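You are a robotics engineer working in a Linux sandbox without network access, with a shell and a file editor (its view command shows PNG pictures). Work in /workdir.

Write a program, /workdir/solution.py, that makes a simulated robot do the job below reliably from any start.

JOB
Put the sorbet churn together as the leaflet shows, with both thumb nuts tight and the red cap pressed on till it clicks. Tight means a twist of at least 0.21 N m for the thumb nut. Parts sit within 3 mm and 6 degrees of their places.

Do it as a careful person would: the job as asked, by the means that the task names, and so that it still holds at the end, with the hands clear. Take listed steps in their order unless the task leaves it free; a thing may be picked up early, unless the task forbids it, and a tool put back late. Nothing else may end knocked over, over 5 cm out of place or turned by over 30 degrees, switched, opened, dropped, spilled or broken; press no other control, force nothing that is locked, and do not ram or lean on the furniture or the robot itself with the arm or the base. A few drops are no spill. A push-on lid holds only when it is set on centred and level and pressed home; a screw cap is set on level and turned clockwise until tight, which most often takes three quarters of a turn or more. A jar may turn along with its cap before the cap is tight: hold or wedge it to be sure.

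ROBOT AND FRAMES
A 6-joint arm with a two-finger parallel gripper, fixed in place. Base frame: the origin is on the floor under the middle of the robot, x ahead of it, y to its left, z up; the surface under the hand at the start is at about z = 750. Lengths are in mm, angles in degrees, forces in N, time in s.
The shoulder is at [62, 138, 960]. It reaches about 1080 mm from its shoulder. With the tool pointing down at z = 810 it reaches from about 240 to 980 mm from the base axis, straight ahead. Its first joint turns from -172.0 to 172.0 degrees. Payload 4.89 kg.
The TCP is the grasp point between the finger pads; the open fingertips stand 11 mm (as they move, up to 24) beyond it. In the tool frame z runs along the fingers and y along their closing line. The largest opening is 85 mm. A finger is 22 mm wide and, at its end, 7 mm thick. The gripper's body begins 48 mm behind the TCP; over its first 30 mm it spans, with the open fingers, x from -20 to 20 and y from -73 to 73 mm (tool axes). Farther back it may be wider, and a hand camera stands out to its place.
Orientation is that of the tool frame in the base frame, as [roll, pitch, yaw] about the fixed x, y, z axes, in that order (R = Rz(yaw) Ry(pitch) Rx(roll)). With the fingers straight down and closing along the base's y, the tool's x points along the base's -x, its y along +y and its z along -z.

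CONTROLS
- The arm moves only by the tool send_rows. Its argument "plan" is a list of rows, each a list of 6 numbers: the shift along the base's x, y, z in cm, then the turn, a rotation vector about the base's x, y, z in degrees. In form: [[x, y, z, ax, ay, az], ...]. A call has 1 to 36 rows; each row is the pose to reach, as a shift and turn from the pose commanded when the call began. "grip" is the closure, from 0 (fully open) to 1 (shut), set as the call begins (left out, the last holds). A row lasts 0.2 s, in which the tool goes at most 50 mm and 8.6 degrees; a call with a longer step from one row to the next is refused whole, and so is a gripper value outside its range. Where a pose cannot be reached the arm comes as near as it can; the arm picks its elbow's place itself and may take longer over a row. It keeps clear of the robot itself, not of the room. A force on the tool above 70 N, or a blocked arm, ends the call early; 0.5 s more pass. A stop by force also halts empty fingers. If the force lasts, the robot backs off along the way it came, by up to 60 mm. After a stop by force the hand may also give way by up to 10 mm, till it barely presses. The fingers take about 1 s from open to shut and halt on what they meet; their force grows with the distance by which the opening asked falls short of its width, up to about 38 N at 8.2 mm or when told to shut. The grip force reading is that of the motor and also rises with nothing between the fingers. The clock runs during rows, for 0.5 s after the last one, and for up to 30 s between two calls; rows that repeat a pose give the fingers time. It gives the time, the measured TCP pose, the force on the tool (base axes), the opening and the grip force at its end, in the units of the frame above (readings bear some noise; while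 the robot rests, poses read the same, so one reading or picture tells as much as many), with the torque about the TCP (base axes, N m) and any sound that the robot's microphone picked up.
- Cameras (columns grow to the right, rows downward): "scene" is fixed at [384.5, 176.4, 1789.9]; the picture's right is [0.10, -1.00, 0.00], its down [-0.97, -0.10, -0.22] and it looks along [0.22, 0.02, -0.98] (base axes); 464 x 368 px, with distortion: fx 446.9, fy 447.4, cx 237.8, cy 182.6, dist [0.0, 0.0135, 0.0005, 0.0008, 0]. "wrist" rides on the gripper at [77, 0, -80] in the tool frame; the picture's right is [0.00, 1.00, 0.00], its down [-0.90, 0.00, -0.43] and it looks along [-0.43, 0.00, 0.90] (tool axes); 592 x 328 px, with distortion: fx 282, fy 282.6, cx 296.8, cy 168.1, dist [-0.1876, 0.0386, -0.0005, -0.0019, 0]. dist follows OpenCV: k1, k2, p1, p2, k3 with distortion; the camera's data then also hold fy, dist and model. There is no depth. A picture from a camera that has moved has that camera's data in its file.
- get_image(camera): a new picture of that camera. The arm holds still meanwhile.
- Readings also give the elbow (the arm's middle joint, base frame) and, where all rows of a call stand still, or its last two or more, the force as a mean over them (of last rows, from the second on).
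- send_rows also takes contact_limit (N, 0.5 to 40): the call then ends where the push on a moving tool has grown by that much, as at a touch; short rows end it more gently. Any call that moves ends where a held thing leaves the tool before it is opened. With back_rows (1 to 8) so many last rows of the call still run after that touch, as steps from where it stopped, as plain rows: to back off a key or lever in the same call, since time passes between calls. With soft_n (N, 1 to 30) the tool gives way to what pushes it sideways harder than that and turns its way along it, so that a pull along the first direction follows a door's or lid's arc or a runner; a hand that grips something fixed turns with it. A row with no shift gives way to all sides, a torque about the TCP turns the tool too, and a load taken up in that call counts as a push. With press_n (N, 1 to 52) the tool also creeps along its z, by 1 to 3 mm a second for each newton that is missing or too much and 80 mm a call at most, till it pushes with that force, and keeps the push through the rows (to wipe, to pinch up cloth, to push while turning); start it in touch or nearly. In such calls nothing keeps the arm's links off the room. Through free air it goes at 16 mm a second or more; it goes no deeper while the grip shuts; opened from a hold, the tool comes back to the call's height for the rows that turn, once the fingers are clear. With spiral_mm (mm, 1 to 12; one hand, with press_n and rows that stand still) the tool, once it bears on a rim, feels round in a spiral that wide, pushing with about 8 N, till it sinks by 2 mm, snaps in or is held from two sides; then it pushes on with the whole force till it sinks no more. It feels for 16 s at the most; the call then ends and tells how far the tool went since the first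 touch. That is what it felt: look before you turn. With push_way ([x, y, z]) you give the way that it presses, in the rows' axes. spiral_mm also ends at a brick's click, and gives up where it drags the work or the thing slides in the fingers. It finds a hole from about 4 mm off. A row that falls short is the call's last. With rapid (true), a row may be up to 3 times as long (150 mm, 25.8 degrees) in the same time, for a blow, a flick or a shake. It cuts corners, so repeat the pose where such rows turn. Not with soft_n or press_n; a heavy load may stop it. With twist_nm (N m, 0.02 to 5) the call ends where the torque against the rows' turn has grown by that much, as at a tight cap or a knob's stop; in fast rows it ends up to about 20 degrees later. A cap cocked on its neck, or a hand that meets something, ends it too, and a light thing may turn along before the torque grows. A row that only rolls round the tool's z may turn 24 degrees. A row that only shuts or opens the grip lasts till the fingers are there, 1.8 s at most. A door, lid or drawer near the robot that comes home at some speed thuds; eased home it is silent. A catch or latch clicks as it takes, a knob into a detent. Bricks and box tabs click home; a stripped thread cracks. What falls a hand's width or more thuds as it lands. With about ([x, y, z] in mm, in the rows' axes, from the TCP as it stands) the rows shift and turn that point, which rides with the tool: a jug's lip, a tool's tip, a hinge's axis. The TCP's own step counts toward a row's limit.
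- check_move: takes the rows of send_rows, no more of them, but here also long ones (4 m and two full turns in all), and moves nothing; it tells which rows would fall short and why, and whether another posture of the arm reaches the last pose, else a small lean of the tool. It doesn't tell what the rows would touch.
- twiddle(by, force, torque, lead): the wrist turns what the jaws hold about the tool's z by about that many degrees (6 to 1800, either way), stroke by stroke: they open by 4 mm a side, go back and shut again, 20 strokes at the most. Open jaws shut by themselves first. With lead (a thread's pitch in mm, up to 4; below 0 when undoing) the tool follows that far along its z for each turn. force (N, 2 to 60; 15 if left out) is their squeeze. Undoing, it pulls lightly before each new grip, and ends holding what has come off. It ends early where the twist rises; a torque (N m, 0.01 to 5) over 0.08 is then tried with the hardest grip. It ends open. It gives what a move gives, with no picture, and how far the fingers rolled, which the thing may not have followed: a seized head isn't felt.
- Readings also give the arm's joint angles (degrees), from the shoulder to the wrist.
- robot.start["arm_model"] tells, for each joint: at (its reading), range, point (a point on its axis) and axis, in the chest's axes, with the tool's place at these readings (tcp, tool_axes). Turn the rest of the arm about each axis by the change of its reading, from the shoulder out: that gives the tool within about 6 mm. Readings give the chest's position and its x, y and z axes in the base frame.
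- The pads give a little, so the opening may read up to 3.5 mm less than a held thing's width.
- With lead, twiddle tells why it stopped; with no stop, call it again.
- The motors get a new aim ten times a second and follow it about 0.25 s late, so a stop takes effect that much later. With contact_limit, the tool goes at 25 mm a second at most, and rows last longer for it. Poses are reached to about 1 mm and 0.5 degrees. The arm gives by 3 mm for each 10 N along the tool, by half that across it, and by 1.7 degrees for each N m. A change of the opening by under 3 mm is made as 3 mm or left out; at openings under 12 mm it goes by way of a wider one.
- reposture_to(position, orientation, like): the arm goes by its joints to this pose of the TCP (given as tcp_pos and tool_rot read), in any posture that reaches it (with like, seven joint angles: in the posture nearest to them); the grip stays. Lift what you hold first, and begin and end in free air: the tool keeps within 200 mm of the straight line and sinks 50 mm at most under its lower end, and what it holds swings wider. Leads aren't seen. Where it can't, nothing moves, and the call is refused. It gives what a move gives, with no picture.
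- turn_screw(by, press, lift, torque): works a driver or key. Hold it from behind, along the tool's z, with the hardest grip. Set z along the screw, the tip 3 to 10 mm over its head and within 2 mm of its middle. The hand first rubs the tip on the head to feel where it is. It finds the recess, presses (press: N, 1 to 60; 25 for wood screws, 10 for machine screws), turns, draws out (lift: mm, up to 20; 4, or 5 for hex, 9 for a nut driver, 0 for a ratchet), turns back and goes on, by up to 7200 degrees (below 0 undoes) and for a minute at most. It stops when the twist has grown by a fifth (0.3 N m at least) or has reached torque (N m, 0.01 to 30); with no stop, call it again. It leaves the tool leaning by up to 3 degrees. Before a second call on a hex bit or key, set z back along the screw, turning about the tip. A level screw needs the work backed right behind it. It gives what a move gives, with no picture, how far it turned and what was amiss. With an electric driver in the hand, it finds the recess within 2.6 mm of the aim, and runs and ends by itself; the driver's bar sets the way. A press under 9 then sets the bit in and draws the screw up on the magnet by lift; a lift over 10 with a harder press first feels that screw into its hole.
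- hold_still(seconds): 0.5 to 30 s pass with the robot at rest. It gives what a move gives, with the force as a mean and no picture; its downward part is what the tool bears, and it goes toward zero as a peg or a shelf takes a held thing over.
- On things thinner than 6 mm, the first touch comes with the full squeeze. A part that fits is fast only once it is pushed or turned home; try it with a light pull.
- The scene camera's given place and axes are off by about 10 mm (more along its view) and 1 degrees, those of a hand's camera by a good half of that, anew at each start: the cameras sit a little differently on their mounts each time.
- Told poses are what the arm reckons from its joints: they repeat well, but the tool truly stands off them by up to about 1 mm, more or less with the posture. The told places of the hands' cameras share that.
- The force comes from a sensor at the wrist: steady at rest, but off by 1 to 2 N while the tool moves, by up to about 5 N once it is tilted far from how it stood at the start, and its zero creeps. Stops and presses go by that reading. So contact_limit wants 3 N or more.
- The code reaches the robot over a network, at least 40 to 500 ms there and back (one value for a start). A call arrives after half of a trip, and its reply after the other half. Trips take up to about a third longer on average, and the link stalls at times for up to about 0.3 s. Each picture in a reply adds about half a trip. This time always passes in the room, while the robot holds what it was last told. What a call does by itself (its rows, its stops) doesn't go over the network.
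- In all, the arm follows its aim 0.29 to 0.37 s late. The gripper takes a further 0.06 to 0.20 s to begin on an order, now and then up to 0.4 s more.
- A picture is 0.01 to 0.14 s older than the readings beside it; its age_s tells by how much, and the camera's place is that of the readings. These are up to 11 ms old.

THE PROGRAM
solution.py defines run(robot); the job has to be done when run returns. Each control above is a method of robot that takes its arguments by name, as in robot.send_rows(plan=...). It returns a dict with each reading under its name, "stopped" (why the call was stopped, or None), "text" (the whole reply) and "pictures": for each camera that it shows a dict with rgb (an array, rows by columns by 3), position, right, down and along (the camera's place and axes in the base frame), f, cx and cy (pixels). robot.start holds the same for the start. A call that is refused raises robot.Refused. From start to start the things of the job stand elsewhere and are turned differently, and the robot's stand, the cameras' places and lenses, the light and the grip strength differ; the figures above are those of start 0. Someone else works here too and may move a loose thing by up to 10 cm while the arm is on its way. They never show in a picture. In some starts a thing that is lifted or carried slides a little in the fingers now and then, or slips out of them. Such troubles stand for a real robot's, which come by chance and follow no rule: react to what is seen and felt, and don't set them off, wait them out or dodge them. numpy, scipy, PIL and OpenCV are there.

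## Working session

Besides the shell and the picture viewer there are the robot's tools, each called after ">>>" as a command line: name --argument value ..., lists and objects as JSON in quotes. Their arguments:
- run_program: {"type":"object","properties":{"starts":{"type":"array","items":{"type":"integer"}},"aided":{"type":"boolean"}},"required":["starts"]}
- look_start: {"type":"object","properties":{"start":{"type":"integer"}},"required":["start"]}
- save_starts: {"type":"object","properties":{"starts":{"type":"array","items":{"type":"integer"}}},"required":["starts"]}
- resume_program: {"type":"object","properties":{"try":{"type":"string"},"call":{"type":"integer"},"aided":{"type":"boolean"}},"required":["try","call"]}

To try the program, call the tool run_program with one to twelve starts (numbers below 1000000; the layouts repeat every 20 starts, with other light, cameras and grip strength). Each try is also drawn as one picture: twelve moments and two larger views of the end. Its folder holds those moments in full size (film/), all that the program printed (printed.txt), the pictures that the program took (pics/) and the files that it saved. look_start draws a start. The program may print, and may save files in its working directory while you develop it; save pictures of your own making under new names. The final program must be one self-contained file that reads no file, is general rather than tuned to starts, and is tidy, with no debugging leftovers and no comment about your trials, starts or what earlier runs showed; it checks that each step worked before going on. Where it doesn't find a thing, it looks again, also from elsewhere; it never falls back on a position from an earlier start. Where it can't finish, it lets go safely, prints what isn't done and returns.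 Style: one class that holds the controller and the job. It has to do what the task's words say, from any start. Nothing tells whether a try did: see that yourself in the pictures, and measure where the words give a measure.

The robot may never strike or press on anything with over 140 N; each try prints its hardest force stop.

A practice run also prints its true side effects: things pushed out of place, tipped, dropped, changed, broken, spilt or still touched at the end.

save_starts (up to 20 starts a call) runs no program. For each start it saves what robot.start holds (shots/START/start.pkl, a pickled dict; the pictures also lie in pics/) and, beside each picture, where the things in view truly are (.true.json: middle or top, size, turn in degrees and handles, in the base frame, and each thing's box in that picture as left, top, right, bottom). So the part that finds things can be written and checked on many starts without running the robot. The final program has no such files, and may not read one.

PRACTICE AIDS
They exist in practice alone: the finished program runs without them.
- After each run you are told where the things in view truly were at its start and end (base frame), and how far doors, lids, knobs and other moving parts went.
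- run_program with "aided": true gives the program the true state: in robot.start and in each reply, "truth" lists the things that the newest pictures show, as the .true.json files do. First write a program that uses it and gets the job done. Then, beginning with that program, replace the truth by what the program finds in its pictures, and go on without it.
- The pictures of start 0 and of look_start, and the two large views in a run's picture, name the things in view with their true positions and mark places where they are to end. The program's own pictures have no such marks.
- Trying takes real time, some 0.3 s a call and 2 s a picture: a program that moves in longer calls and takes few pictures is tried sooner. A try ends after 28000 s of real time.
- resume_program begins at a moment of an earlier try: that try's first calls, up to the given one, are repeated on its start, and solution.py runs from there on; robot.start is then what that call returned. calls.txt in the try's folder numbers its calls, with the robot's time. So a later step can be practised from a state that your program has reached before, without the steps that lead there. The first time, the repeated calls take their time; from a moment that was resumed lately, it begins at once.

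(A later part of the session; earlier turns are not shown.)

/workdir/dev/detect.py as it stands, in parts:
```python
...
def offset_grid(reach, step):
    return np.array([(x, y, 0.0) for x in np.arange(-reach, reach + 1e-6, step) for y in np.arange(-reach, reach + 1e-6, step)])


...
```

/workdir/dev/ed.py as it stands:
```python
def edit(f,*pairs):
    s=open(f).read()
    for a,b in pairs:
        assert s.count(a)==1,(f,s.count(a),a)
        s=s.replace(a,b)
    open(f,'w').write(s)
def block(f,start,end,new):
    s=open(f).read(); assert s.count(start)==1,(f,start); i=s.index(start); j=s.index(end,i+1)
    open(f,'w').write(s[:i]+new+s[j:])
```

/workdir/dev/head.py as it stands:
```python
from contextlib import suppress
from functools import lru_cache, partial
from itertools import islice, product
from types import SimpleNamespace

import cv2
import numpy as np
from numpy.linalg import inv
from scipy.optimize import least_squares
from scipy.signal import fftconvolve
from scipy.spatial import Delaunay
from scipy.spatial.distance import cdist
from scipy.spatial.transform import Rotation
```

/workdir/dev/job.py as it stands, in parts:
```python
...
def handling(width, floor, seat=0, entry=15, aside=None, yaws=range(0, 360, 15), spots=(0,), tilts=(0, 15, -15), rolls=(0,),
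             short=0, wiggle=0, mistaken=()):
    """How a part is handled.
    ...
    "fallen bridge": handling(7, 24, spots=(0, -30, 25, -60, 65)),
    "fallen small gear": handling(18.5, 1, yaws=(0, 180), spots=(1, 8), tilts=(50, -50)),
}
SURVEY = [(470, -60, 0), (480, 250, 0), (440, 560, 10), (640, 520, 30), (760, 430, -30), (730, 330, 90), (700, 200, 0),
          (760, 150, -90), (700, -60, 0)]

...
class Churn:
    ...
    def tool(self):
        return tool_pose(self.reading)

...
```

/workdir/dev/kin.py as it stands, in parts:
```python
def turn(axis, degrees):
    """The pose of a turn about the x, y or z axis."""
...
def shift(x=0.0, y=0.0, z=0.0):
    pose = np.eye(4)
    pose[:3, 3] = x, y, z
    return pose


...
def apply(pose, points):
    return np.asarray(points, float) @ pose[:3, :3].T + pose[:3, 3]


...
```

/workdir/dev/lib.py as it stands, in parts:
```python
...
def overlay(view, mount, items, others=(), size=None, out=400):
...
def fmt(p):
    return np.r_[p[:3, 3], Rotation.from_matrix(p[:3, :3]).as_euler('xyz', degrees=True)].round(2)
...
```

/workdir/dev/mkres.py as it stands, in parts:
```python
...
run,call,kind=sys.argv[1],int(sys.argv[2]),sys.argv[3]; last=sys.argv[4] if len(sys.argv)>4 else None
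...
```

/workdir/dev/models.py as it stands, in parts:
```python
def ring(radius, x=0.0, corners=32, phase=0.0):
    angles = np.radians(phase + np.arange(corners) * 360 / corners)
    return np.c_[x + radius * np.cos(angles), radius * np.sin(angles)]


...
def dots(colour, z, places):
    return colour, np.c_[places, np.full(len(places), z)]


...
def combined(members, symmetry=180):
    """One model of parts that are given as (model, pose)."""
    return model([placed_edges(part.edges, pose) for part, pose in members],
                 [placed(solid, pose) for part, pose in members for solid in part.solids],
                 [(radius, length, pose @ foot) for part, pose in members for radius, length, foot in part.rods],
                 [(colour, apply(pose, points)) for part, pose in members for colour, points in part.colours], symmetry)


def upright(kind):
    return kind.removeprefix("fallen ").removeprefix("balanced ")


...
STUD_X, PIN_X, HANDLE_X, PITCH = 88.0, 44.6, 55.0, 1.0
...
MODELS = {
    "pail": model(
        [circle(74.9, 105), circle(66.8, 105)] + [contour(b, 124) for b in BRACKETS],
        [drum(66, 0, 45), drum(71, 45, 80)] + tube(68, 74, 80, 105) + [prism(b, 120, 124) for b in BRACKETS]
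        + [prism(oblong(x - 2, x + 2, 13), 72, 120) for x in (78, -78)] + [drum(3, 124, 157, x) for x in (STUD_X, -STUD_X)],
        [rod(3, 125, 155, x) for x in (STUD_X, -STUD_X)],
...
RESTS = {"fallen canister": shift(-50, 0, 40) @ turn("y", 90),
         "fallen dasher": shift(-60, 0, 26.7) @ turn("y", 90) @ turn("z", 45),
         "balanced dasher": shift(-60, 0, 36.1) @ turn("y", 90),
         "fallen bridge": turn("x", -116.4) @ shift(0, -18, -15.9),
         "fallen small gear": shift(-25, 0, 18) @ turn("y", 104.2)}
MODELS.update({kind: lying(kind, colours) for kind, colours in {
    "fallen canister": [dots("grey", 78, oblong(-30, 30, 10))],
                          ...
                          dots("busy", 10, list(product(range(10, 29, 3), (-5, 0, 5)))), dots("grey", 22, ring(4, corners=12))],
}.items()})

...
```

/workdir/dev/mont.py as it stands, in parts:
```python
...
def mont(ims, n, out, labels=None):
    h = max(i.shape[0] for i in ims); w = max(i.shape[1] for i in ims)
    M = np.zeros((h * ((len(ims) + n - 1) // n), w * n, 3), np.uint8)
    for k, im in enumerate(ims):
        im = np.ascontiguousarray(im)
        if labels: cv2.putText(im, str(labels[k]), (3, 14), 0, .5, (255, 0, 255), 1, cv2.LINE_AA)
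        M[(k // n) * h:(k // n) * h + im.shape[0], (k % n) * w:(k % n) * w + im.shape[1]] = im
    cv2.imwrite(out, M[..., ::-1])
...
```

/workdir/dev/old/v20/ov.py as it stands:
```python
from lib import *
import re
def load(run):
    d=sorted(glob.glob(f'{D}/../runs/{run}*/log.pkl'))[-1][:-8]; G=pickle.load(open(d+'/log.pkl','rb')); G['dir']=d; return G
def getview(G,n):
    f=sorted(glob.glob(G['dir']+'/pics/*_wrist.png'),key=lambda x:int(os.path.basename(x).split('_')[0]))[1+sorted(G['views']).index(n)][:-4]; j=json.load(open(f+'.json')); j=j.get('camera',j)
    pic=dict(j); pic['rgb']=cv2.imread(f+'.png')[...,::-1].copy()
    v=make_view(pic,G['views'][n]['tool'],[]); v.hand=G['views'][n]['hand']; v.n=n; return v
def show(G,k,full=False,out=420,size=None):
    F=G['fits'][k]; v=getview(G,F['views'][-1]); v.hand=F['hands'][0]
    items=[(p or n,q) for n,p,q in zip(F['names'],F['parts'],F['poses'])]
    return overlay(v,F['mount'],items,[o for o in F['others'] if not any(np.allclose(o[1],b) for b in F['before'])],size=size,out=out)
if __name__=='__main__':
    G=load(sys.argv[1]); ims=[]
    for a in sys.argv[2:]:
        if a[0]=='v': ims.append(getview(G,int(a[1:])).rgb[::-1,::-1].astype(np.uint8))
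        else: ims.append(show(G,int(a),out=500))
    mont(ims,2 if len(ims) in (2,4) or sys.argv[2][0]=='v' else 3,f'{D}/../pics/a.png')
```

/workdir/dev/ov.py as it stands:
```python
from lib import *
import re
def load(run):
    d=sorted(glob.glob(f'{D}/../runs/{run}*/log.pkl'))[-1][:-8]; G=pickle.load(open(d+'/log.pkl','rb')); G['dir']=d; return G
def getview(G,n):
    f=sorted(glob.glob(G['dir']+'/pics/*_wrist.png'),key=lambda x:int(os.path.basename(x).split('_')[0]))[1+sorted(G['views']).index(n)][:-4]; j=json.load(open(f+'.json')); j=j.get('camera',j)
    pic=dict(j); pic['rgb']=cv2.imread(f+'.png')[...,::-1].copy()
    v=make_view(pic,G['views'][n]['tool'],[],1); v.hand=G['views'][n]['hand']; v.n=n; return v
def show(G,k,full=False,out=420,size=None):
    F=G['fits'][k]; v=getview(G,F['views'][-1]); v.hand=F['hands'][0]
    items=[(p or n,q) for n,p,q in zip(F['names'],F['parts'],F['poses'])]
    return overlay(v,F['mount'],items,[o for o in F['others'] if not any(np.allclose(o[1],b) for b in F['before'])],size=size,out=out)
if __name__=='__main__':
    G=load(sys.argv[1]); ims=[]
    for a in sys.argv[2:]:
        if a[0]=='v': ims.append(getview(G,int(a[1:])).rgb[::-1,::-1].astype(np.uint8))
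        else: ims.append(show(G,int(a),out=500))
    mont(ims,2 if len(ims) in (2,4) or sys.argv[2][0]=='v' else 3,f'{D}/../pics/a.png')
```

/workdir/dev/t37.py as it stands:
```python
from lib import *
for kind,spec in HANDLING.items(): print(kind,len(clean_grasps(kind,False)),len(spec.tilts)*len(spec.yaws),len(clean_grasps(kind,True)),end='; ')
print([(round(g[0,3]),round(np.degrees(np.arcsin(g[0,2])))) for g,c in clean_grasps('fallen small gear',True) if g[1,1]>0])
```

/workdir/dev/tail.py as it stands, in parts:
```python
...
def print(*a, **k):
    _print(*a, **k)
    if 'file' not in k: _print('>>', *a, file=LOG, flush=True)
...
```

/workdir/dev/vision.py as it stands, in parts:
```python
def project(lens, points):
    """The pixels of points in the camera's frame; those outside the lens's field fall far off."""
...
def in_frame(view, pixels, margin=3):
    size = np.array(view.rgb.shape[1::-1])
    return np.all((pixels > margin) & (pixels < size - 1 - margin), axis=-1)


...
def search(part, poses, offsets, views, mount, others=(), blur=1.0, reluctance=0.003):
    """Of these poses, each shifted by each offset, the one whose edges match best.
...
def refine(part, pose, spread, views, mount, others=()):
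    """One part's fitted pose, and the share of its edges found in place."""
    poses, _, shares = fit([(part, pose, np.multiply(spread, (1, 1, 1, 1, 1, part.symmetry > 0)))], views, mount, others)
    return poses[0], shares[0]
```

>>> run_program --starts '[100,101,102,103,104,105,106,107,108,109,110,111]'

```text
start 100: the program ran to its end; ended at 1467 s after 541 calls; force stops 0; side effects: none; picture: runs/040_start100/film.png
truly, at the start (base frame, mm): churn pail middle [718.0, 169.0, 828.0], turned -103.0 degrees; churn canister middle [870.0, 458.0, 800.0], turned 85.0 degrees; churn dasher middle [755.0, 528.0, 825.0], turned -158.0 degrees; canister lid middle [673.0, 366.0, 762.0], turned 34.0 degrees; gear bridge middle [574.0, 157.0, 773.0], turned -92.0 degrees; large gear middle [682.0, -49.0, 760.0], turned 3.0 degrees; small gear middle [789.0, -105.0, 778.0], turned -37.0 degrees; churn crank middle [592.0, -31.0, 772.0], turned 3.0 degrees; thumb nut middle [537.0, 357.0, 758.0], turned -152.0 degrees; thumb nut middle [576.0, -120.0, 758.0], turned -70.0 degrees; shaft cap middle [516.0, 202.0, 757.0], turned 96.0 degrees
truly, at the end (base frame, mm): churn pail middle [718.0, 169.0, 828.0], turned -103.0 degrees; churn canister middle [719.0, 169.0, 814.0], turned -168.0 degrees; canister lid middle [719.0, 169.0, 869.0], turned 21.0 degrees; gear bridge middle [718.0, 169.0, 898.0], turned 77.0 degrees; large gear middle [718.0, 169.0, 901.0], turned 76.0 degrees; small gear middle [728.0, 212.0, 919.0], turned -105.0 degrees; churn crank middle [736.0, 238.0, 949.0], turned 76.0 degrees; thumb nut middle [738.0, 255.0, 899.0], turned -158.0 degrees; thumb nut middle [698.0, 83.0, 899.0], turned 5.0 degrees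; shaft cap middle [718.0, 169.0, 918.0], turned 80.0 degrees
Trying again: the dasher has slid in the fingers.
Trying again: the large gear has slipped out of the fingers.
Trying again: the large gear has slipped out of the fingers.
Trying again: the small gear is not where it was.
The churn is put together.

start 101: the program ran to its end; ended at 1196 s after 420 calls; force stops 0; side effects: none; picture: runs/040_start101/film.png
truly, at the start (base frame, mm): churn pail middle [673.0, 206.0, 828.0], turned -88.0 degrees; churn canister middle [597.0, 510.0, 800.0], turned -11.0 degrees; churn dasher middle [805.0, 491.0, 825.0], turned -148.0 degrees; canister lid middle [583.0, 384.0, 762.0], turned -66.0 degrees; gear bridge middle [532.0, 169.0, 773.0], turned -76.0 degrees; large gear middle [710.0, -66.0, 760.0], turned 20.0 degrees; small gear middle [531.0, -124.0, 778.0], turned -18.0 degrees; churn crank middle [622.0, -6.0, 772.0], turned -67.0 degrees; thumb nut middle [594.0, -80.0, 758.0], turned 102.0 degrees; thumb nut middle [513.0, -13.0, 758.0], turned 169.0 degrees; shaft cap middle [484.0, -84.0, 757.0], turned -177.0 degrees; leaflet middle [891.0, 91.0, 883.0], turned -89.0 degrees
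truly, at the end (base frame, mm): churn pail middle [673.0, 206.0, 828.0], turned -88.0 degrees; churn canister middle [674.0, 206.0, 814.0], turned -42.0 degrees; canister lid middle [674.0, 206.0, 869.0], turned -99.0 degrees; gear bridge middle [674.0, 207.0, 898.0], turned 91.0 degrees; large gear middle [674.0, 207.0, 901.0], turned 2.0 degrees; small gear middle [673.0, 252.0, 919.0], turned 92.0 degrees; churn crank middle [611.0, 16.0, 762.0], turned -115.0 degrees; thumb nut middle [675.0, 118.0, 899.0], turned 142.0 degrees; thumb nut middle [671.0, 294.0, 899.0], turned -125.0 degrees; shaft cap middle [674.0, 207.0, 918.0], turned -130.0 degrees; leaflet middle [891.0, 91.0, 883.0], turned -89.0 degrees
Trying again: the crank has slipped out of the fingers.
Not done: the crank is not to be seen. Not fitted: crank.

start 102: the program ran to its end; ended at 1142 s after 409 calls; force stops 0; side effects: none; picture: runs/040_start102/film.png
truly, at the start (base frame, mm): churn pail middle [767.0, 278.0, 828.0], turned -90.0 degrees; churn canister middle [779.0, 437.0, 800.0], turned 175.0 degrees; churn dasher middle [907.0, 502.0, 825.0], turned 65.0 degrees; canister lid middle [629.0, 497.0, 762.0], turned -101.0 degrees; gear bridge middle [652.0, 289.0, 773.0], turned -89.0 degrees; large gear middle [709.0, 46.0, 760.0], turned -68.0 degrees; small gear middle [883.0, 363.0, 778.0], turned -36.0 degrees; churn crank middle [600.0, 42.0, 772.0], turned -51.0 degrees; thumb nut middle [595.0, 153.0, 758.0], turned -51.0 degrees; thumb nut middle [684.0, -65.0, 758.0], turned -82.0 degrees; shaft cap middle [802.0, -1.0, 757.0], turned -61.0 degrees
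truly, at the end (base frame, mm): churn pail middle [767.0, 278.0, 828.0], turned -89.0 degrees; churn canister middle [767.0, 278.0, 814.0], turned 147.0 degrees; canister lid middle [767.0, 278.0, 869.0], turned -115.0 degrees; gear bridge middle [767.0, 279.0, 898.0], turned -89.0 degrees; large gear middle [767.0, 279.0, 901.0], turned -89.0 degrees; small gear middle [768.0, 234.0, 919.0], turned -180.0 degrees; churn crank middle [769.0, 207.0, 949.0], turned -90.0 degrees; thumb nut middle [765.0, 366.0, 899.0], turned -14.0 degrees; thumb nut middle [768.0, 190.0, 899.0], turned -10.0 degrees; shaft cap middle [767.0, 278.0, 918.0], turned -31.0 degrees
Trying again: the fingers missed the lid.
The churn is put together.

start 103: the program ran to its end; ended at 1134 s after 370 calls; force stops 0; side effects: none; picture: runs/040_start103/film.png
truly, at the start (base frame, mm): churn pail middle [681.0, 290.0, 828.0], turned -176.0 degrees; churn canister middle [816.0, 518.0, 800.0], turned 178.0 degrees; churn dasher middle [663.0, 551.0, 825.0], turned -122.0 degrees; canister lid middle [545.0, 508.0, 762.0], turned 163.0 degrees; gear bridge middle [514.0, 293.0, 773.0], turned -84.0 degrees; large gear middle [746.0, 137.0, 760.0], turned -86.0 degrees; small gear middle [592.0, 14.0, 778.0], turned 120.0 degrees; churn crank middle [650.0, 144.0, 772.0], turned 127.0 degrees; thumb nut middle [534.0, 75.0, 758.0], turned 177.0 degrees; thumb nut middle [658.0, 23.0, 758.0], turned -91.0 degrees; shaft cap middle [483.0, 32.0, 757.0], turned 117.0 degrees
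truly, at the end (base frame, mm): churn pail middle [682.0, 290.0, 828.0], turned -176.0 degrees; churn canister middle [682.0, 291.0, 814.0], turned -87.0 degrees; canister lid middle [683.0, 291.0, 869.0], turned 147.0 degrees; gear bridge middle [682.0, 291.0, 898.0], turned -176.0 degrees; large gear middle [682.0, 291.0, 901.0], turned -87.0 degrees; small gear middle [637.0, 288.0, 919.0], turned 96.0 degrees; churn crank middle [610.0, 285.0, 949.0], turned -174.0 degrees; thumb nut middle [594.0, 284.0, 899.0], turned -164.0 degrees; thumb nut middle [769.0, 296.0, 899.0], turned -97.0 degrees; shaft cap middle [682.0, 291.0, 918.0], turned 150.0 degrees
The churn is put together.

start 104: the program ran to its end; ended at 978 s after 345 calls; force stops 0; side effects: none; picture: runs/040_start104/film.png
truly, at the start (base frame, mm): churn pail middle [703.0, 271.0, 828.0], turned 103.0 degrees; churn canister middle [846.0, 532.0, 800.0], turned -122.0 degrees; churn dasher middle [690.0, 524.0, 825.0], turned 85.0 degrees; canister lid middle [531.0, 512.0, 762.0], turned -15.0 degrees; gear bridge middle [555.0, 314.0, 773.0], turned -82.0 degrees; large gear middle [712.0, 50.0, 760.0], turned -170.0 degrees; small gear middle [559.0, -34.0, 778.0], turned -93.0 degrees; churn crank middle [481.0, 224.0, 772.0], turned 106.0 degrees; thumb nut middle [549.0, 43.0, 758.0], turned -48.0 degrees; thumb nut middle [476.0, 417.0, 758.0], turned 37.0 degrees; shaft cap middle [481.0, 69.0, 757.0], turned -6.0 degrees
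truly, at the end (base frame, mm): churn pail middle [703.0, 272.0, 828.0], turned 104.0 degrees; churn canister middle [704.0, 271.0, 814.0], turned -4.0 degrees; canister lid middle [704.0, 272.0, 869.0], turned -31.0 degrees; gear bridge middle [704.0, 272.0, 898.0], turned 104.0 degrees; large gear middle [703.0, 272.0, 901.0], turned -77.0 degrees; small gear middle [694.0, 316.0, 919.0], turned 13.0 degrees; churn crank middle [687.0, 342.0, 949.0], turned 103.0 degrees; thumb nut middle [724.0, 186.0, 899.0], turned -116.0 degrees; thumb nut middle [683.0, 357.0, 899.0], turned 61.0 degrees; shaft cap middle [703.0, 272.0, 918.0], turned 23.0 degrees
The churn is put together.

start 105: the program ran to its end; ended at 1114 s after 408 calls; force stops 0; side effects: none; picture: runs/040_start105/film.png
truly, at the start (base frame, mm): churn pail middle [625.0, 310.0, 828.0], turned -90.0 degrees; churn canister middle [624.0, 499.0, 800.0], turned -78.0 degrees; churn dasher middle [769.0, 633.0, 825.0], turned 61.0 degrees; canister lid middle [490.0, 595.0, 762.0], turned 19.0 degrees; gear bridge middle [489.0, 366.0, 773.0], turned -79.0 degrees; large gear middle [479.0, 97.0, 760.0], turned -167.0 degrees; small gear middle [658.0, 149.0, 778.0], turned -5.0 degrees; churn crank middle [690.0, 50.0, 772.0], turned -89.0 degrees; thumb nut middle [571.0, 119.0, 758.0], turned 159.0 degrees; thumb nut middle [488.0, 186.0, 758.0], turned -104.0 degrees; shaft cap middle [579.0, 65.0, 757.0], turned 72.0 degrees
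truly, at the end (base frame, mm): churn pail middle [625.0, 310.0, 828.0], turned -90.0 degrees; churn canister middle [625.0, 311.0, 814.0], turned -93.0 degrees; canister lid middle [625.0, 311.0, 869.0], turned -11.0 degrees; gear bridge middle [625.0, 310.0, 898.0], turned -90.0 degrees; large gear middle [625.0, 311.0, 901.0], turned -90.0 degrees; small gear middle [625.0, 266.0, 919.0], turned -180.0 degrees; churn crank middle [625.0, 239.0, 949.0], turned -90.0 degrees; thumb nut middle [625.0, 398.0, 899.0], turned -163.0 degrees; thumb nut middle [625.0, 222.0, 899.0], turned -71.0 degrees; shaft cap middle [625.0, 311.0, 918.0], turned 102.0 degrees
Trying again: the crank has slipped out of the fingers.
The churn is put together.

start 106: the program ran to its end; ended at 1124 s after 390 calls; force stops 0; side effects: none; picture: runs/040_start106/film.png
truly, at the start (base frame, mm): churn pail middle [703.0, 380.0, 828.0], turned -91.0 degrees; churn canister middle [747.0, 568.0, 800.0], turned -105.0 degrees; churn dasher middle [723.0, 687.0, 825.0], turned 81.0 degrees; canister lid middle [633.0, 578.0, 762.0], turned 91.0 degrees; gear bridge middle [574.0, 294.0, 773.0], turned -96.0 degrees; large gear middle [567.0, 79.0, 760.0], turned -64.0 degrees; small gear middle [837.0, 470.0, 778.0], turned 97.0 degrees; churn crank middle [738.0, 73.0, 772.0], turned -5.0 degrees; thumb nut middle [834.0, 115.0, 758.0], turned -43.0 degrees; thumb nut middle [646.0, 106.0, 758.0], turned 121.0 degrees; shaft cap middle [817.0, 326.0, 757.0], turned 6.0 degrees
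truly, at the end (base frame, mm): churn pail middle [703.0, 380.0, 828.0], turned -91.0 degrees; churn canister middle [703.0, 381.0, 814.0], turned -121.0 degrees; canister lid middle [704.0, 381.0, 869.0], turned 74.0 degrees; gear bridge middle [703.0, 380.0, 898.0], turned -91.0 degrees; large gear middle [704.0, 381.0, 901.0], turned 0.0 degrees; small gear middle [703.0, 336.0, 919.0], turned 179.0 degrees; churn crank middle [703.0, 308.0, 949.0], turned -91.0 degrees; thumb nut middle [704.0, 468.0, 899.0], turned 17.0 degrees; thumb nut middle [701.0, 292.0, 899.0], turned -135.0 degrees; shaft cap middle [703.0, 381.0, 918.0], turned 21.0 degrees
The churn is put together.

start 107: the program ran to its end; ended at 1032 s after 380 calls; force stops 0; side effects: none; picture: runs/040_start107/film.png
truly, at the start (base frame, mm): churn pail middle [815.0, 281.0, 828.0], turned -90.0 degrees; churn canister middle [968.0, 491.0, 800.0], turned -22.0 degrees; churn dasher middle [646.0, 280.0, 825.0], turned 158.0 degrees; canister lid middle [765.0, 472.0, 762.0], turned -13.0 degrees; gear bridge middle [625.0, -37.0, 773.0], turned 86.0 degrees; large gear middle [849.0, 103.0, 760.0], turned 92.0 degrees; small gear middle [727.0, -50.0, 778.0], turned 83.0 degrees; churn crank middle [735.0, 124.0, 772.0], turned -172.0 degrees; thumb nut middle [708.0, 43.0, 758.0], turned -72.0 degrees; thumb nut middle [728.0, -133.0, 758.0], turned -179.0 degrees; shaft cap middle [864.0, -16.0, 757.0], turned -57.0 degrees
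truly, at the end (base frame, mm): churn pail middle [815.0, 282.0, 828.0], turned -89.0 degrees; churn canister middle [816.0, 282.0, 814.0], turned 54.0 degrees; canister lid middle [815.0, 282.0, 869.0], turned -27.0 degrees; gear bridge middle [815.0, 282.0, 898.0], turned -89.0 degrees; large gear middle [814.0, 282.0, 901.0], turned 92.0 degrees; small gear middle [816.0, 237.0, 919.0], turned -179.0 degrees; churn crank middle [817.0, 210.0, 949.0], turned -89.0 degrees; thumb nut middle [814.0, 369.0, 899.0], turned -15.0 degrees; thumb nut middle [816.0, 194.0, 899.0], turned -101.0 degrees; shaft cap middle [815.0, 282.0, 918.0], turned -26.0 degrees
The churn is put together.

start 108: the program ran to its end; ended at 1047 s after 363 calls; force stops 0; side effects: none; picture: runs/040_start108/film.png
truly, at the start (base frame, mm): churn pail middle [804.0, 375.0, 828.0], turned -84.0 degrees; churn canister middle [898.0, 554.0, 800.0], turned -120.0 degrees; churn dasher middle [771.0, 666.0, 825.0], turned -80.0 degrees; canister lid middle [637.0, 606.0, 762.0], turned -96.0 degrees; gear bridge middle [613.0, 315.0, 773.0], turned 100.0 degrees; large gear middle [810.0, 187.0, 760.0], turned -83.0 degrees; small gear middle [711.0, 136.0, 778.0], turned -15.0 degrees; churn crank middle [592.0, 111.0, 772.0], turned -96.0 degrees; thumb nut middle [679.0, 484.0, 758.0], turned 62.0 degrees; thumb nut middle [844.0, 10.0, 758.0], turned 37.0 degrees; shaft cap middle [880.0, 233.0, 757.0], turned 12.0 degrees
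truly, at the end (base frame, mm): churn pail middle [803.0, 375.0, 828.0], turned -84.0 degrees; churn canister middle [804.0, 375.0, 814.0], turned -38.0 degrees; canister lid middle [805.0, 375.0, 869.0], turned -104.0 degrees; gear bridge middle [804.0, 375.0, 898.0], turned 97.0 degrees; large gear middle [805.0, 375.0, 901.0], turned 6.0 degrees; small gear middle [799.0, 420.0, 919.0], turned -83.0 degrees; churn crank middle [796.0, 447.0, 949.0], turned 97.0 degrees; thumb nut middle [794.0, 462.0, 899.0], turned 108.0 degrees; thumb nut middle [813.0, 287.0, 899.0], turned 116.0 degrees; shaft cap middle [804.0, 375.0, 918.0], turned 64.0 degrees
The churn is put together.

start 109: the program ran to its end; ended at 1074 s after 365 calls; force stops 0; side effects: none; picture: runs/040_start109/film.png
truly, at the start (base frame, mm): churn pail middle [752.0, 377.0, 828.0], turned -93.0 degrees; churn canister middle [768.0, 543.0, 800.0], turned 92.0 degrees; churn dasher middle [878.0, 552.0, 825.0], turned 64.0 degrees; canister lid middle [573.0, 645.0, 762.0], turned 57.0 degrees; gear bridge middle [577.0, 465.0, 773.0], turned -113.0 degrees; large gear middle [600.0, 231.0, 760.0], turned -78.0 degrees; small gear middle [621.0, 66.0, 778.0], turned 145.0 degrees; churn crank middle [728.0, 42.0, 772.0], turned 175.0 degrees; thumb nut middle [806.0, 129.0, 758.0], turned -100.0 degrees; thumb nut middle [742.0, 195.0, 758.0], turned -26.0 degrees; shaft cap middle [739.0, 108.0, 757.0], turned 28.0 degrees
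truly, at the end (base frame, mm): churn pail middle [751.0, 377.0, 828.0], turned -93.0 degrees; churn canister middle [752.0, 377.0, 814.0], turned 59.0 degrees; canister lid middle [751.0, 378.0, 869.0], turned 38.0 degrees; gear bridge middle [751.0, 376.0, 898.0], turned -93.0 degrees; large gear middle [751.0, 377.0, 901.0], turned -3.0 degrees; small gear middle [749.0, 332.0, 919.0], turned 86.0 degrees; churn crank middle [748.0, 305.0, 949.0], turned -93.0 degrees; thumb nut middle [756.0, 465.0, 899.0], turned -71.0 degrees; thumb nut middle [747.0, 289.0, 899.0], turned -10.0 degrees; shaft cap middle [751.0, 377.0, 918.0], turned 39.0 degrees
The churn is put together.

start 110: the program ran to its end; ended at 1000 s after 357 calls; force stops 0; side effects: none; picture: runs/040_start110/film.png
truly, at the start (base frame, mm): churn pail middle [725.0, 232.0, 828.0], turned -163.0 degrees; churn canister middle [769.0, 423.0, 800.0], turned 95.0 degrees; churn dasher middle [675.0, 560.0, 825.0], turned -34.0 degrees; canister lid middle [566.0, 400.0, 762.0], turned -166.0 degrees; gear bridge middle [532.0, 143.0, 773.0], turned -90.0 degrees; large gear middle [772.0, 63.0, 760.0], turned -105.0 degrees; small gear middle [676.0, 9.0, 778.0], turned 72.0 degrees; churn crank middle [803.0, -43.0, 772.0], turned 74.0 degrees; thumb nut middle [672.0, 393.0, 758.0], turned 140.0 degrees; thumb nut middle [711.0, -52.0, 758.0], turned 47.0 degrees; shaft cap middle [810.0, -128.0, 757.0], turned -146.0 degrees
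truly, at the end (base frame, mm): churn pail middle [725.0, 232.0, 828.0], turned -163.0 degrees; churn canister middle [726.0, 232.0, 814.0], turned 81.0 degrees; canister lid middle [726.0, 232.0, 869.0], turned 164.0 degrees; gear bridge middle [725.0, 232.0, 898.0], turned -163.0 degrees; large gear middle [725.0, 232.0, 901.0], turned -74.0 degrees; small gear middle [682.0, 219.0, 919.0], turned 107.0 degrees; churn crank middle [656.0, 211.0, 949.0], turned -163.0 degrees; thumb nut middle [809.0, 257.0, 899.0], turned 94.0 degrees; thumb nut middle [641.0, 207.0, 899.0], turned 34.0 degrees; shaft cap middle [725.0, 232.0, 918.0], turned -129.0 degrees
The churn is put together.

start 111: the program ran to its end; ended at 1028 s after 385 calls; force stops 0; side effects: none; picture: runs/040_start111/film.png
truly, at the start (base frame, mm): churn pail middle [740.0, 214.0, 828.0], turned 14.0 degrees; churn canister middle [825.0, 390.0, 800.0], turned -145.0 degrees; churn dasher middle [766.0, 523.0, 825.0], turned -143.0 degrees; canister lid middle [604.0, 405.0, 762.0], turned -52.0 degrees; gear bridge middle [582.0, 223.0, 773.0], turned -90.0 degrees; large gear middle [797.0, -35.0, 760.0], turned 140.0 degrees; small gear middle [556.0, 85.0, 778.0], turned 91.0 degrees; churn crank middle [670.0, -7.0, 772.0], turned 67.0 degrees; thumb nut middle [530.0, 145.0, 758.0], turned 17.0 degrees; thumb nut middle [593.0, -97.0, 758.0], turned -138.0 degrees; shaft cap middle [565.0, -26.0, 757.0], turned 39.0 degrees; leaflet middle [971.0, 60.0, 883.0], turned -90.0 degrees
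truly, at the end (base frame, mm): churn pail middle [740.0, 214.0, 828.0], turned 14.0 degrees; churn canister middle [739.0, 214.0, 814.0], turned -144.0 degrees; canister lid middle [739.0, 214.0, 869.0], turned -80.0 degrees; gear bridge middle [740.0, 214.0, 898.0], turned -166.0 degrees; large gear middle [739.0, 214.0, 901.0], turned -164.0 degrees; small gear middle [696.0, 203.0, 919.0], turned 105.0 degrees; churn crank middle [670.0, 196.0, 949.0], turned -165.0 degrees; thumb nut middle [825.0, 236.0, 899.0], turned 1.0 degrees; thumb nut middle [655.0, 193.0, 899.0], turned -149.0 degrees; shaft cap middle [739.0, 214.0, 918.0], turned 53.0 degrees; leaflet middle [971.0, 60.0, 883.0], turned -90.0 degrees
The churn is put together.
```

```bash
cd /workdir/dev; ./lg 040_start102 '== pick lid' 'Trying' 170 | head -22 | tail -16; grep -E "SLID|Trying" ../runs/040_start100/log.txt | head; grep -n -B1 -A1 "left the tool" ../runs/040_start101/log.txt | cut -c1-150; python3 - <<'E'
from ov import *
G=load('040_start101'); F=[F for F in G['fits'] if len(F['others'])>=10][-1]; ims=[]
n0=[t[0] for t in G['texts'] if 'left the tool' in (t[3].get('stopped') or '')][0]
c=[]
for n in sorted(G['views']):
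    if n>n0:
        v=getview(G,n); P=apply(inv(v.tool@F['mount']),[(611,16,762)]); px=project(v.lens,P)[0]
        if in_frame(v,px,25): c.append((P[0,2],n,px,v))
c.sort(key=lambda x:x[0])
for d,n,px,v in c[:8]:
    size=110*282/d; s=350/size; M=np.array([[-s,0,175+s*px[0]],[0,-s,175+s*px[1]]]); ims.append(cv2.warpAffine(v.rgb,M,(350,350),flags=cv2.INTER_CUBIC).clip(0,255).astype(np.uint8)); print(n,round(d),end='; ')
mont(ims,4,'/workdir/pics/a.png')
E
```

```text
fit132 lid v[106] 628.6 498.1 750.0 0.0 0.0 0.0 d=-0.1,0,0,0,0,0.0 s=0.84
fit133 lid v[104, 106] 628.7 498.1 750.0 0.0 0.0 0.0 d=0.0,0,0,0,0,0.0 s=0.87
#107 2r[-0.1,0,0]  p=628.1,497.7,831.2 r=180.0,0.1,-149.9 F=0.8,-0.1,0.4 T=0.01,0.13,0.01 w=39.6
#108 3r[0.3,0.2,-0.1]  p=629.0,498.6,830.9 r=180.0,0.1,-149.9 F=-0.2,0,0.4 T=-0.01,-0.03,0.01 w=39.6
#109 3r[-0.1,-0.2,0.1]  p=629.0,498.5,830.8 r=180.0,0.1,-149.9 F=-0.2,0.5,0.0 T=-0.06,-0.03,0.00 w=39.6
#110 3r[-0.1,-0.1,0.1]  p=628.7,497.6,831.3 r=180.0,0.1,-149.9 F=-0.3,0.4,0.1 T=-0.03,-0.04,0.01 w=39.6
#111 3r[0,0.1,0]  p=628.4,498.4,831.0 r=180.0,0.1,-149.9 F=0.1,0.3,0.7 T=-0.02,0.02,0.01 w=39.6
#112 17r[-0.1,-0.1,-45.0] cl6 p=628.7,497.9,786.5 r=180.0,0.1,-149.9 F=0.2,-0.2,0.8 T=0.04,0.02,0.00 w=39.6
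#113 2r[0,0,0] {'grip': 0.82} p=628.7,497.9,786.5 r=180.0,0.1,-150.4 F=0.4,0,1.0 T=0.01,0.05,0.00 w=15.7
== let_go lid
#115 2r[0,0,0] {'grip': 0.54} p=628.7,497.9,786.6 r=180.0,0.1,-150.4 F=0.2,0,1.3 T=0.01,0.02,0.00 w=39.6
#117 9r[0.1,0.1,45.0]  p=628.2,498.0,831.3 r=180.0,0.1,-150.4 F=0.2,0.3,-0.6 T=-0.04,0.03,-0.01 w=39.6
>> Trying again: the fingers missed the lid.
== pick lid
#137 2r[0,0,0] {'grip': 0.54} p=699.9,-60.1,1045.1 r=-179.9,0.2,179.8 F=-0.4,1.0,-0.3 T=-0.13,-0.04,-0.01 w=39.6
#139 20r[-10.3,582.8,-96.9,0,0,30.0]  p=689.9,522.8,948.0 r=-180.0,0.2,-150.0 F=-0.1,-0.2,0.3 T=0.05,-0.01,0.00 w=39.6
SLID 23.0 dasher 1.0 -0.1 -22.9 -0.0 -1.0 0.2
>> Trying again: the dasher has slid in the fingers.
SLID 4.2 bridge 0.1 -0.0 -4.3 0.0 0.0 0.1
>> Trying again: the large gear has slipped out of the fingers.
>> Trying again: the large gear has slipped out of the fingers.
>> Trying again: the small gear is not where it was.
693-== bring small gear
694:#347 t977.4 20r[43.4,148.5,233.6,-0.0,-0.1,92.7]  p=625.0,16.0,937.5 r=-179.9,0.2,137.8 F=-0.4,0.4,0.3 T=-0.06,-0.05,0.03 w=14.8 joints allow a tu
695->> Trying again: the crank has slipped out of the fingers.
413 200; 411 200; 391 200; 369 200; 389 200; 367 201; 361 317; 365 320; 
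```

View /workdir/pics/a.png

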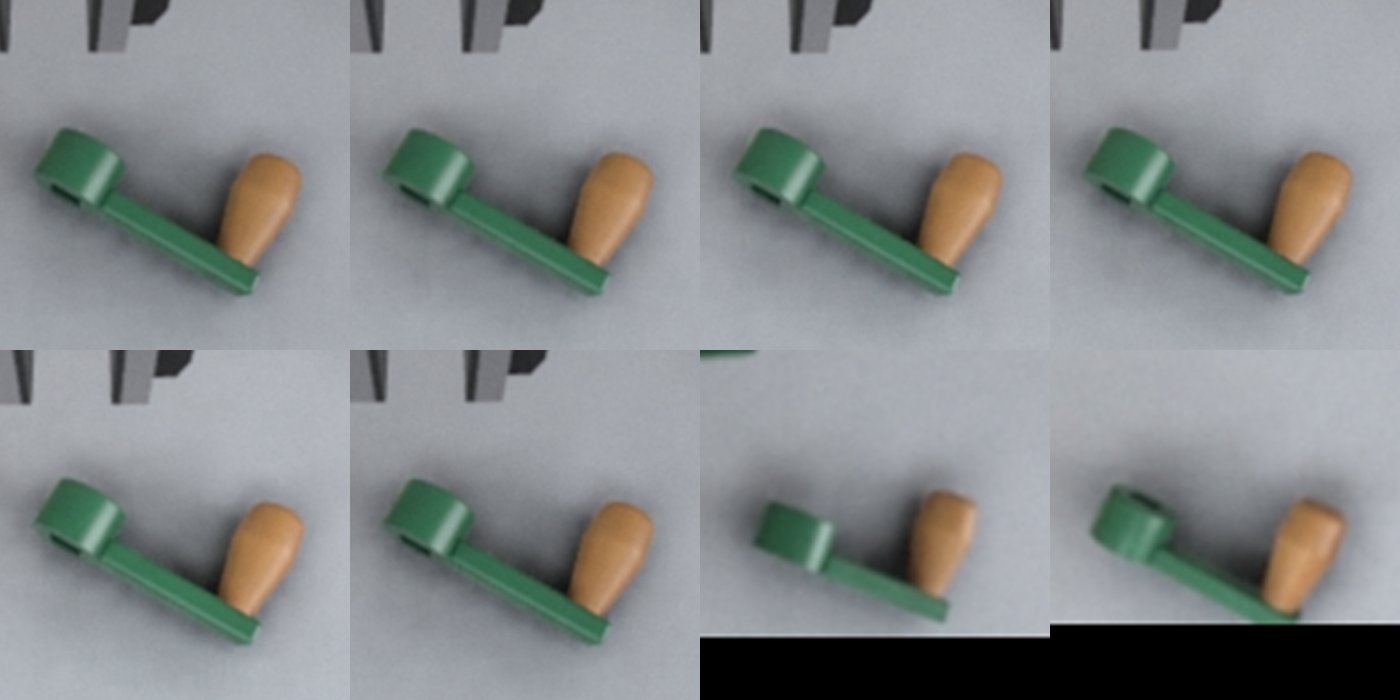

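```bash
cd /workdir/dev; cat > t43.py <<'E'
from ov import *
G=load('040_start101'); F=[F for F in G['fits'] if len(F['others'])>=10][-1]; mount=F['mount']
views=[getview(G,n) for n in (413,361,365,363,359)]
part=MODELS['crank']; best=[]
for side in (1,-1):
    rest=shift(-32,0,10)@turn('y',90)@turn('z',90*side)@shift(-55)
    m=combined([(part,rest)],360)
    c=apply(rest,(26,0,21))
    poses=[shift(611,16,750)@turn('z',a)@shift(-c[0],-c[1]) for a in range(0,360,3)]
    p=search(m,poses,offset_grid(8,1.0),views[:3],mount,(),1.5,0)@rest
    for _ in range(3): p,s=refine(part,p,(2,2,2,4,4,4),views,mount)
    best.append((s,side,p)); print(side,s,fmt(p))
s,side,p=max(best,key=lambda b:b[0])
k=apply(p,(55,0,32)); zax=p[:3,2]; fr=shift(k[0],k[1],750)@turn('z',np.degrees(np.arctan2(zax[1],zax[0])))
print('knob',k,'frame',fmt(fr)); R=inv(fr)@p@shift(55,0,32); print(R.round(3)); print('hub',apply(p,[(0,0,0),(0,0,16.5),(63.5,0,0)]))
mont([overlay(v,mount,[(part,p)],out=400) for v in views[:4]],4,'/workdir/pics/a.png')
E
python3 t43.py
```

```text
1 0.3071311009047062 [570.51   9.4  760.88 100.49  -7.77  60.86]
-1 0.4668347708435588 [ 602.02   49.97  762.14  -85.45    3.28 -114.05]
knob [608.71534719 -13.30626045 761.53412145] frame [608.72 -13.31 750.     0.     0.   -24.31]
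[[ 0.005  0.079  0.997 -0.   ]
 [-0.998  0.057 -0.    -0.   ]
 [-0.057 -0.995  0.079 11.534]
 [ 0.     0.     0.     1.   ]]
hub [[602.01744501  49.96909369 762.14047483]
 [617.0075537   43.19883248 763.44822283]
 [576.1858485   -7.92576198 758.51220962]]
```

View /workdir/pics/a.png

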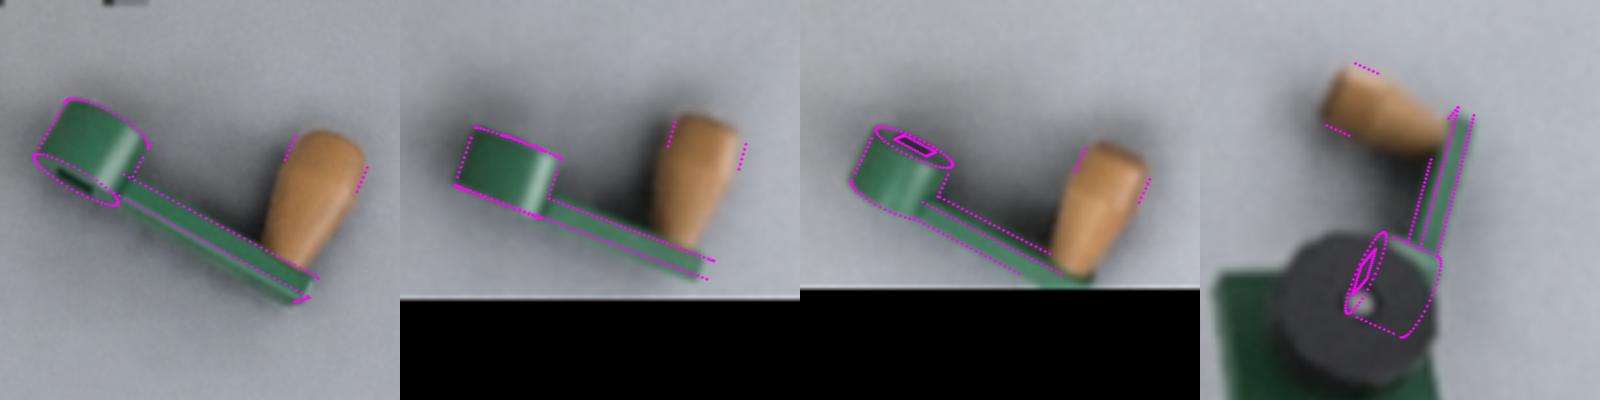

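```bash
cd /workdir/dev; cat > e.py <<'E'
from ed import *
edit('models.py',
('''    return kind.removeprefix("fallen ").removeprefix("balanced ")
''','''    return kind.split(" ", 1)[1] if kind in RESTS else kind
'''),
('''         "fallen small gear": shift(-25, 0, 18) @ turn("y", 104.2)}
''','''         "fallen small gear": shift(-25, 0, 18) @ turn("y", 104.2),
         "left-lying crank": shift(z=10.4) @ turn("y", 85.6) @ turn("z", -85.7) @ shift(-HANDLE_X, 0, -32),
         "right-lying crank": shift(z=10.4) @ turn("y", 85.6) @ turn("z", 85.7) @ shift(-HANDLE_X, 0, -32)}
'''),
('''}.items()})''','''    "left-lying crank": [dots("green", 23, ring(5, -24, 12) + (0, 55)), dots("wood", 19, ring(5, corners=12))],
    "right-lying crank": [dots("green", 23, ring(5, -24, 12) - (0, 55)), dots("wood", 19, ring(5, corners=12))],
}.items()})'''))
edit('job.py',
('''tilts=(50, -50)),
''','''tilts=(50, -50)),
    "left-lying crank": handling(20, 1, yaws=(0, 180), tilts=(45, -45)),
    "right-lying crank": handling(20, 1, yaws=(0, 180), tilts=(45, -45)),
'''))
E
python3 e.py; python3 t37.py | cut -c280-380; python3 mkres.py 040_start101 347 crank && ./build.sh x7.py
```

```text
4 38; left-lying crank 4 4 26; right-lying crank 4 4 26; [(1, 0), (5, -15), (-3, 15), (8, -25), (9, -
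1597 ../solution.py
```

>>> resume_program --try "040_start101" --call 347

```text
start 101: the program ran to its end; ended at 1163 s after 81 calls; force stops 0; side effects: none; picture: runs/041_start101/film.png
truly, at the start (base frame, mm): churn pail middle [673.0, 206.0, 828.0], turned -88.0 degrees; churn canister middle [597.0, 510.0, 800.0], turned -11.0 degrees; churn dasher middle [805.0, 491.0, 825.0], turned -148.0 degrees; canister lid middle [583.0, 384.0, 762.0], turned -66.0 degrees; gear bridge middle [532.0, 169.0, 773.0], turned -76.0 degrees; large gear middle [710.0, -66.0, 760.0], turned 20.0 degrees; small gear middle [531.0, -124.0, 778.0], turned -18.0 degrees; churn crank middle [622.0, -6.0, 772.0], turned -67.0 degrees; thumb nut middle [594.0, -80.0, 758.0], turned 102.0 degrees; thumb nut middle [513.0, -13.0, 758.0], turned 169.0 degrees; shaft cap middle [484.0, -84.0, 757.0], turned -177.0 degrees; leaflet middle [891.0, 91.0, 883.0], turned -89.0 degrees
truly, at the end (base frame, mm): churn pail middle [673.0, 206.0, 828.0], turned -88.0 degrees; churn canister middle [674.0, 206.0, 814.0], turned -42.0 degrees; canister lid middle [674.0, 206.0, 869.0], turned -99.0 degrees; gear bridge middle [674.0, 207.0, 898.0], turned 91.0 degrees; large gear middle [674.0, 207.0, 901.0], turned 2.0 degrees; small gear middle [673.0, 252.0, 919.0], turned 92.0 degrees; churn crank middle [672.0, 279.0, 949.0], turned 92.0 degrees; thumb nut middle [675.0, 118.0, 899.0], turned 142.0 degrees; thumb nut middle [671.0, 294.0, 899.0], turned -125.0 degrees; shaft cap middle [674.0, 207.0, 918.0], turned -130.0 degrees; leaflet middle [891.0, 91.0, 883.0], turned -89.0 degrees
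The churn is put together.
```

```bash
cd /workdir/dev; ./build.sh final; wc ../solution.py; wc -l head.py kin.py models.py vision.py detect.py plan.py job.py; cat build.sh
```

```text
1515 ../solution.py
 1515  9573 78089 ../solution.py
   13 head.py
   79 kin.py
  212 models.py
  171 vision.py
  208 detect.py
  112 plan.py
  708 job.py
 1503 total
#!/bin/bash
cd /workdir/dev
{ cat head.py; for f in kin models vision detect plan job; do echo; echo; cat $f.py; done; [ "$1" = final ] || { cat tail.py; [ -n "$1" ] && cat $1; }; } > ../solution.py
python3 -m py_compile ../solution.py && wc -l ../solution.py
```

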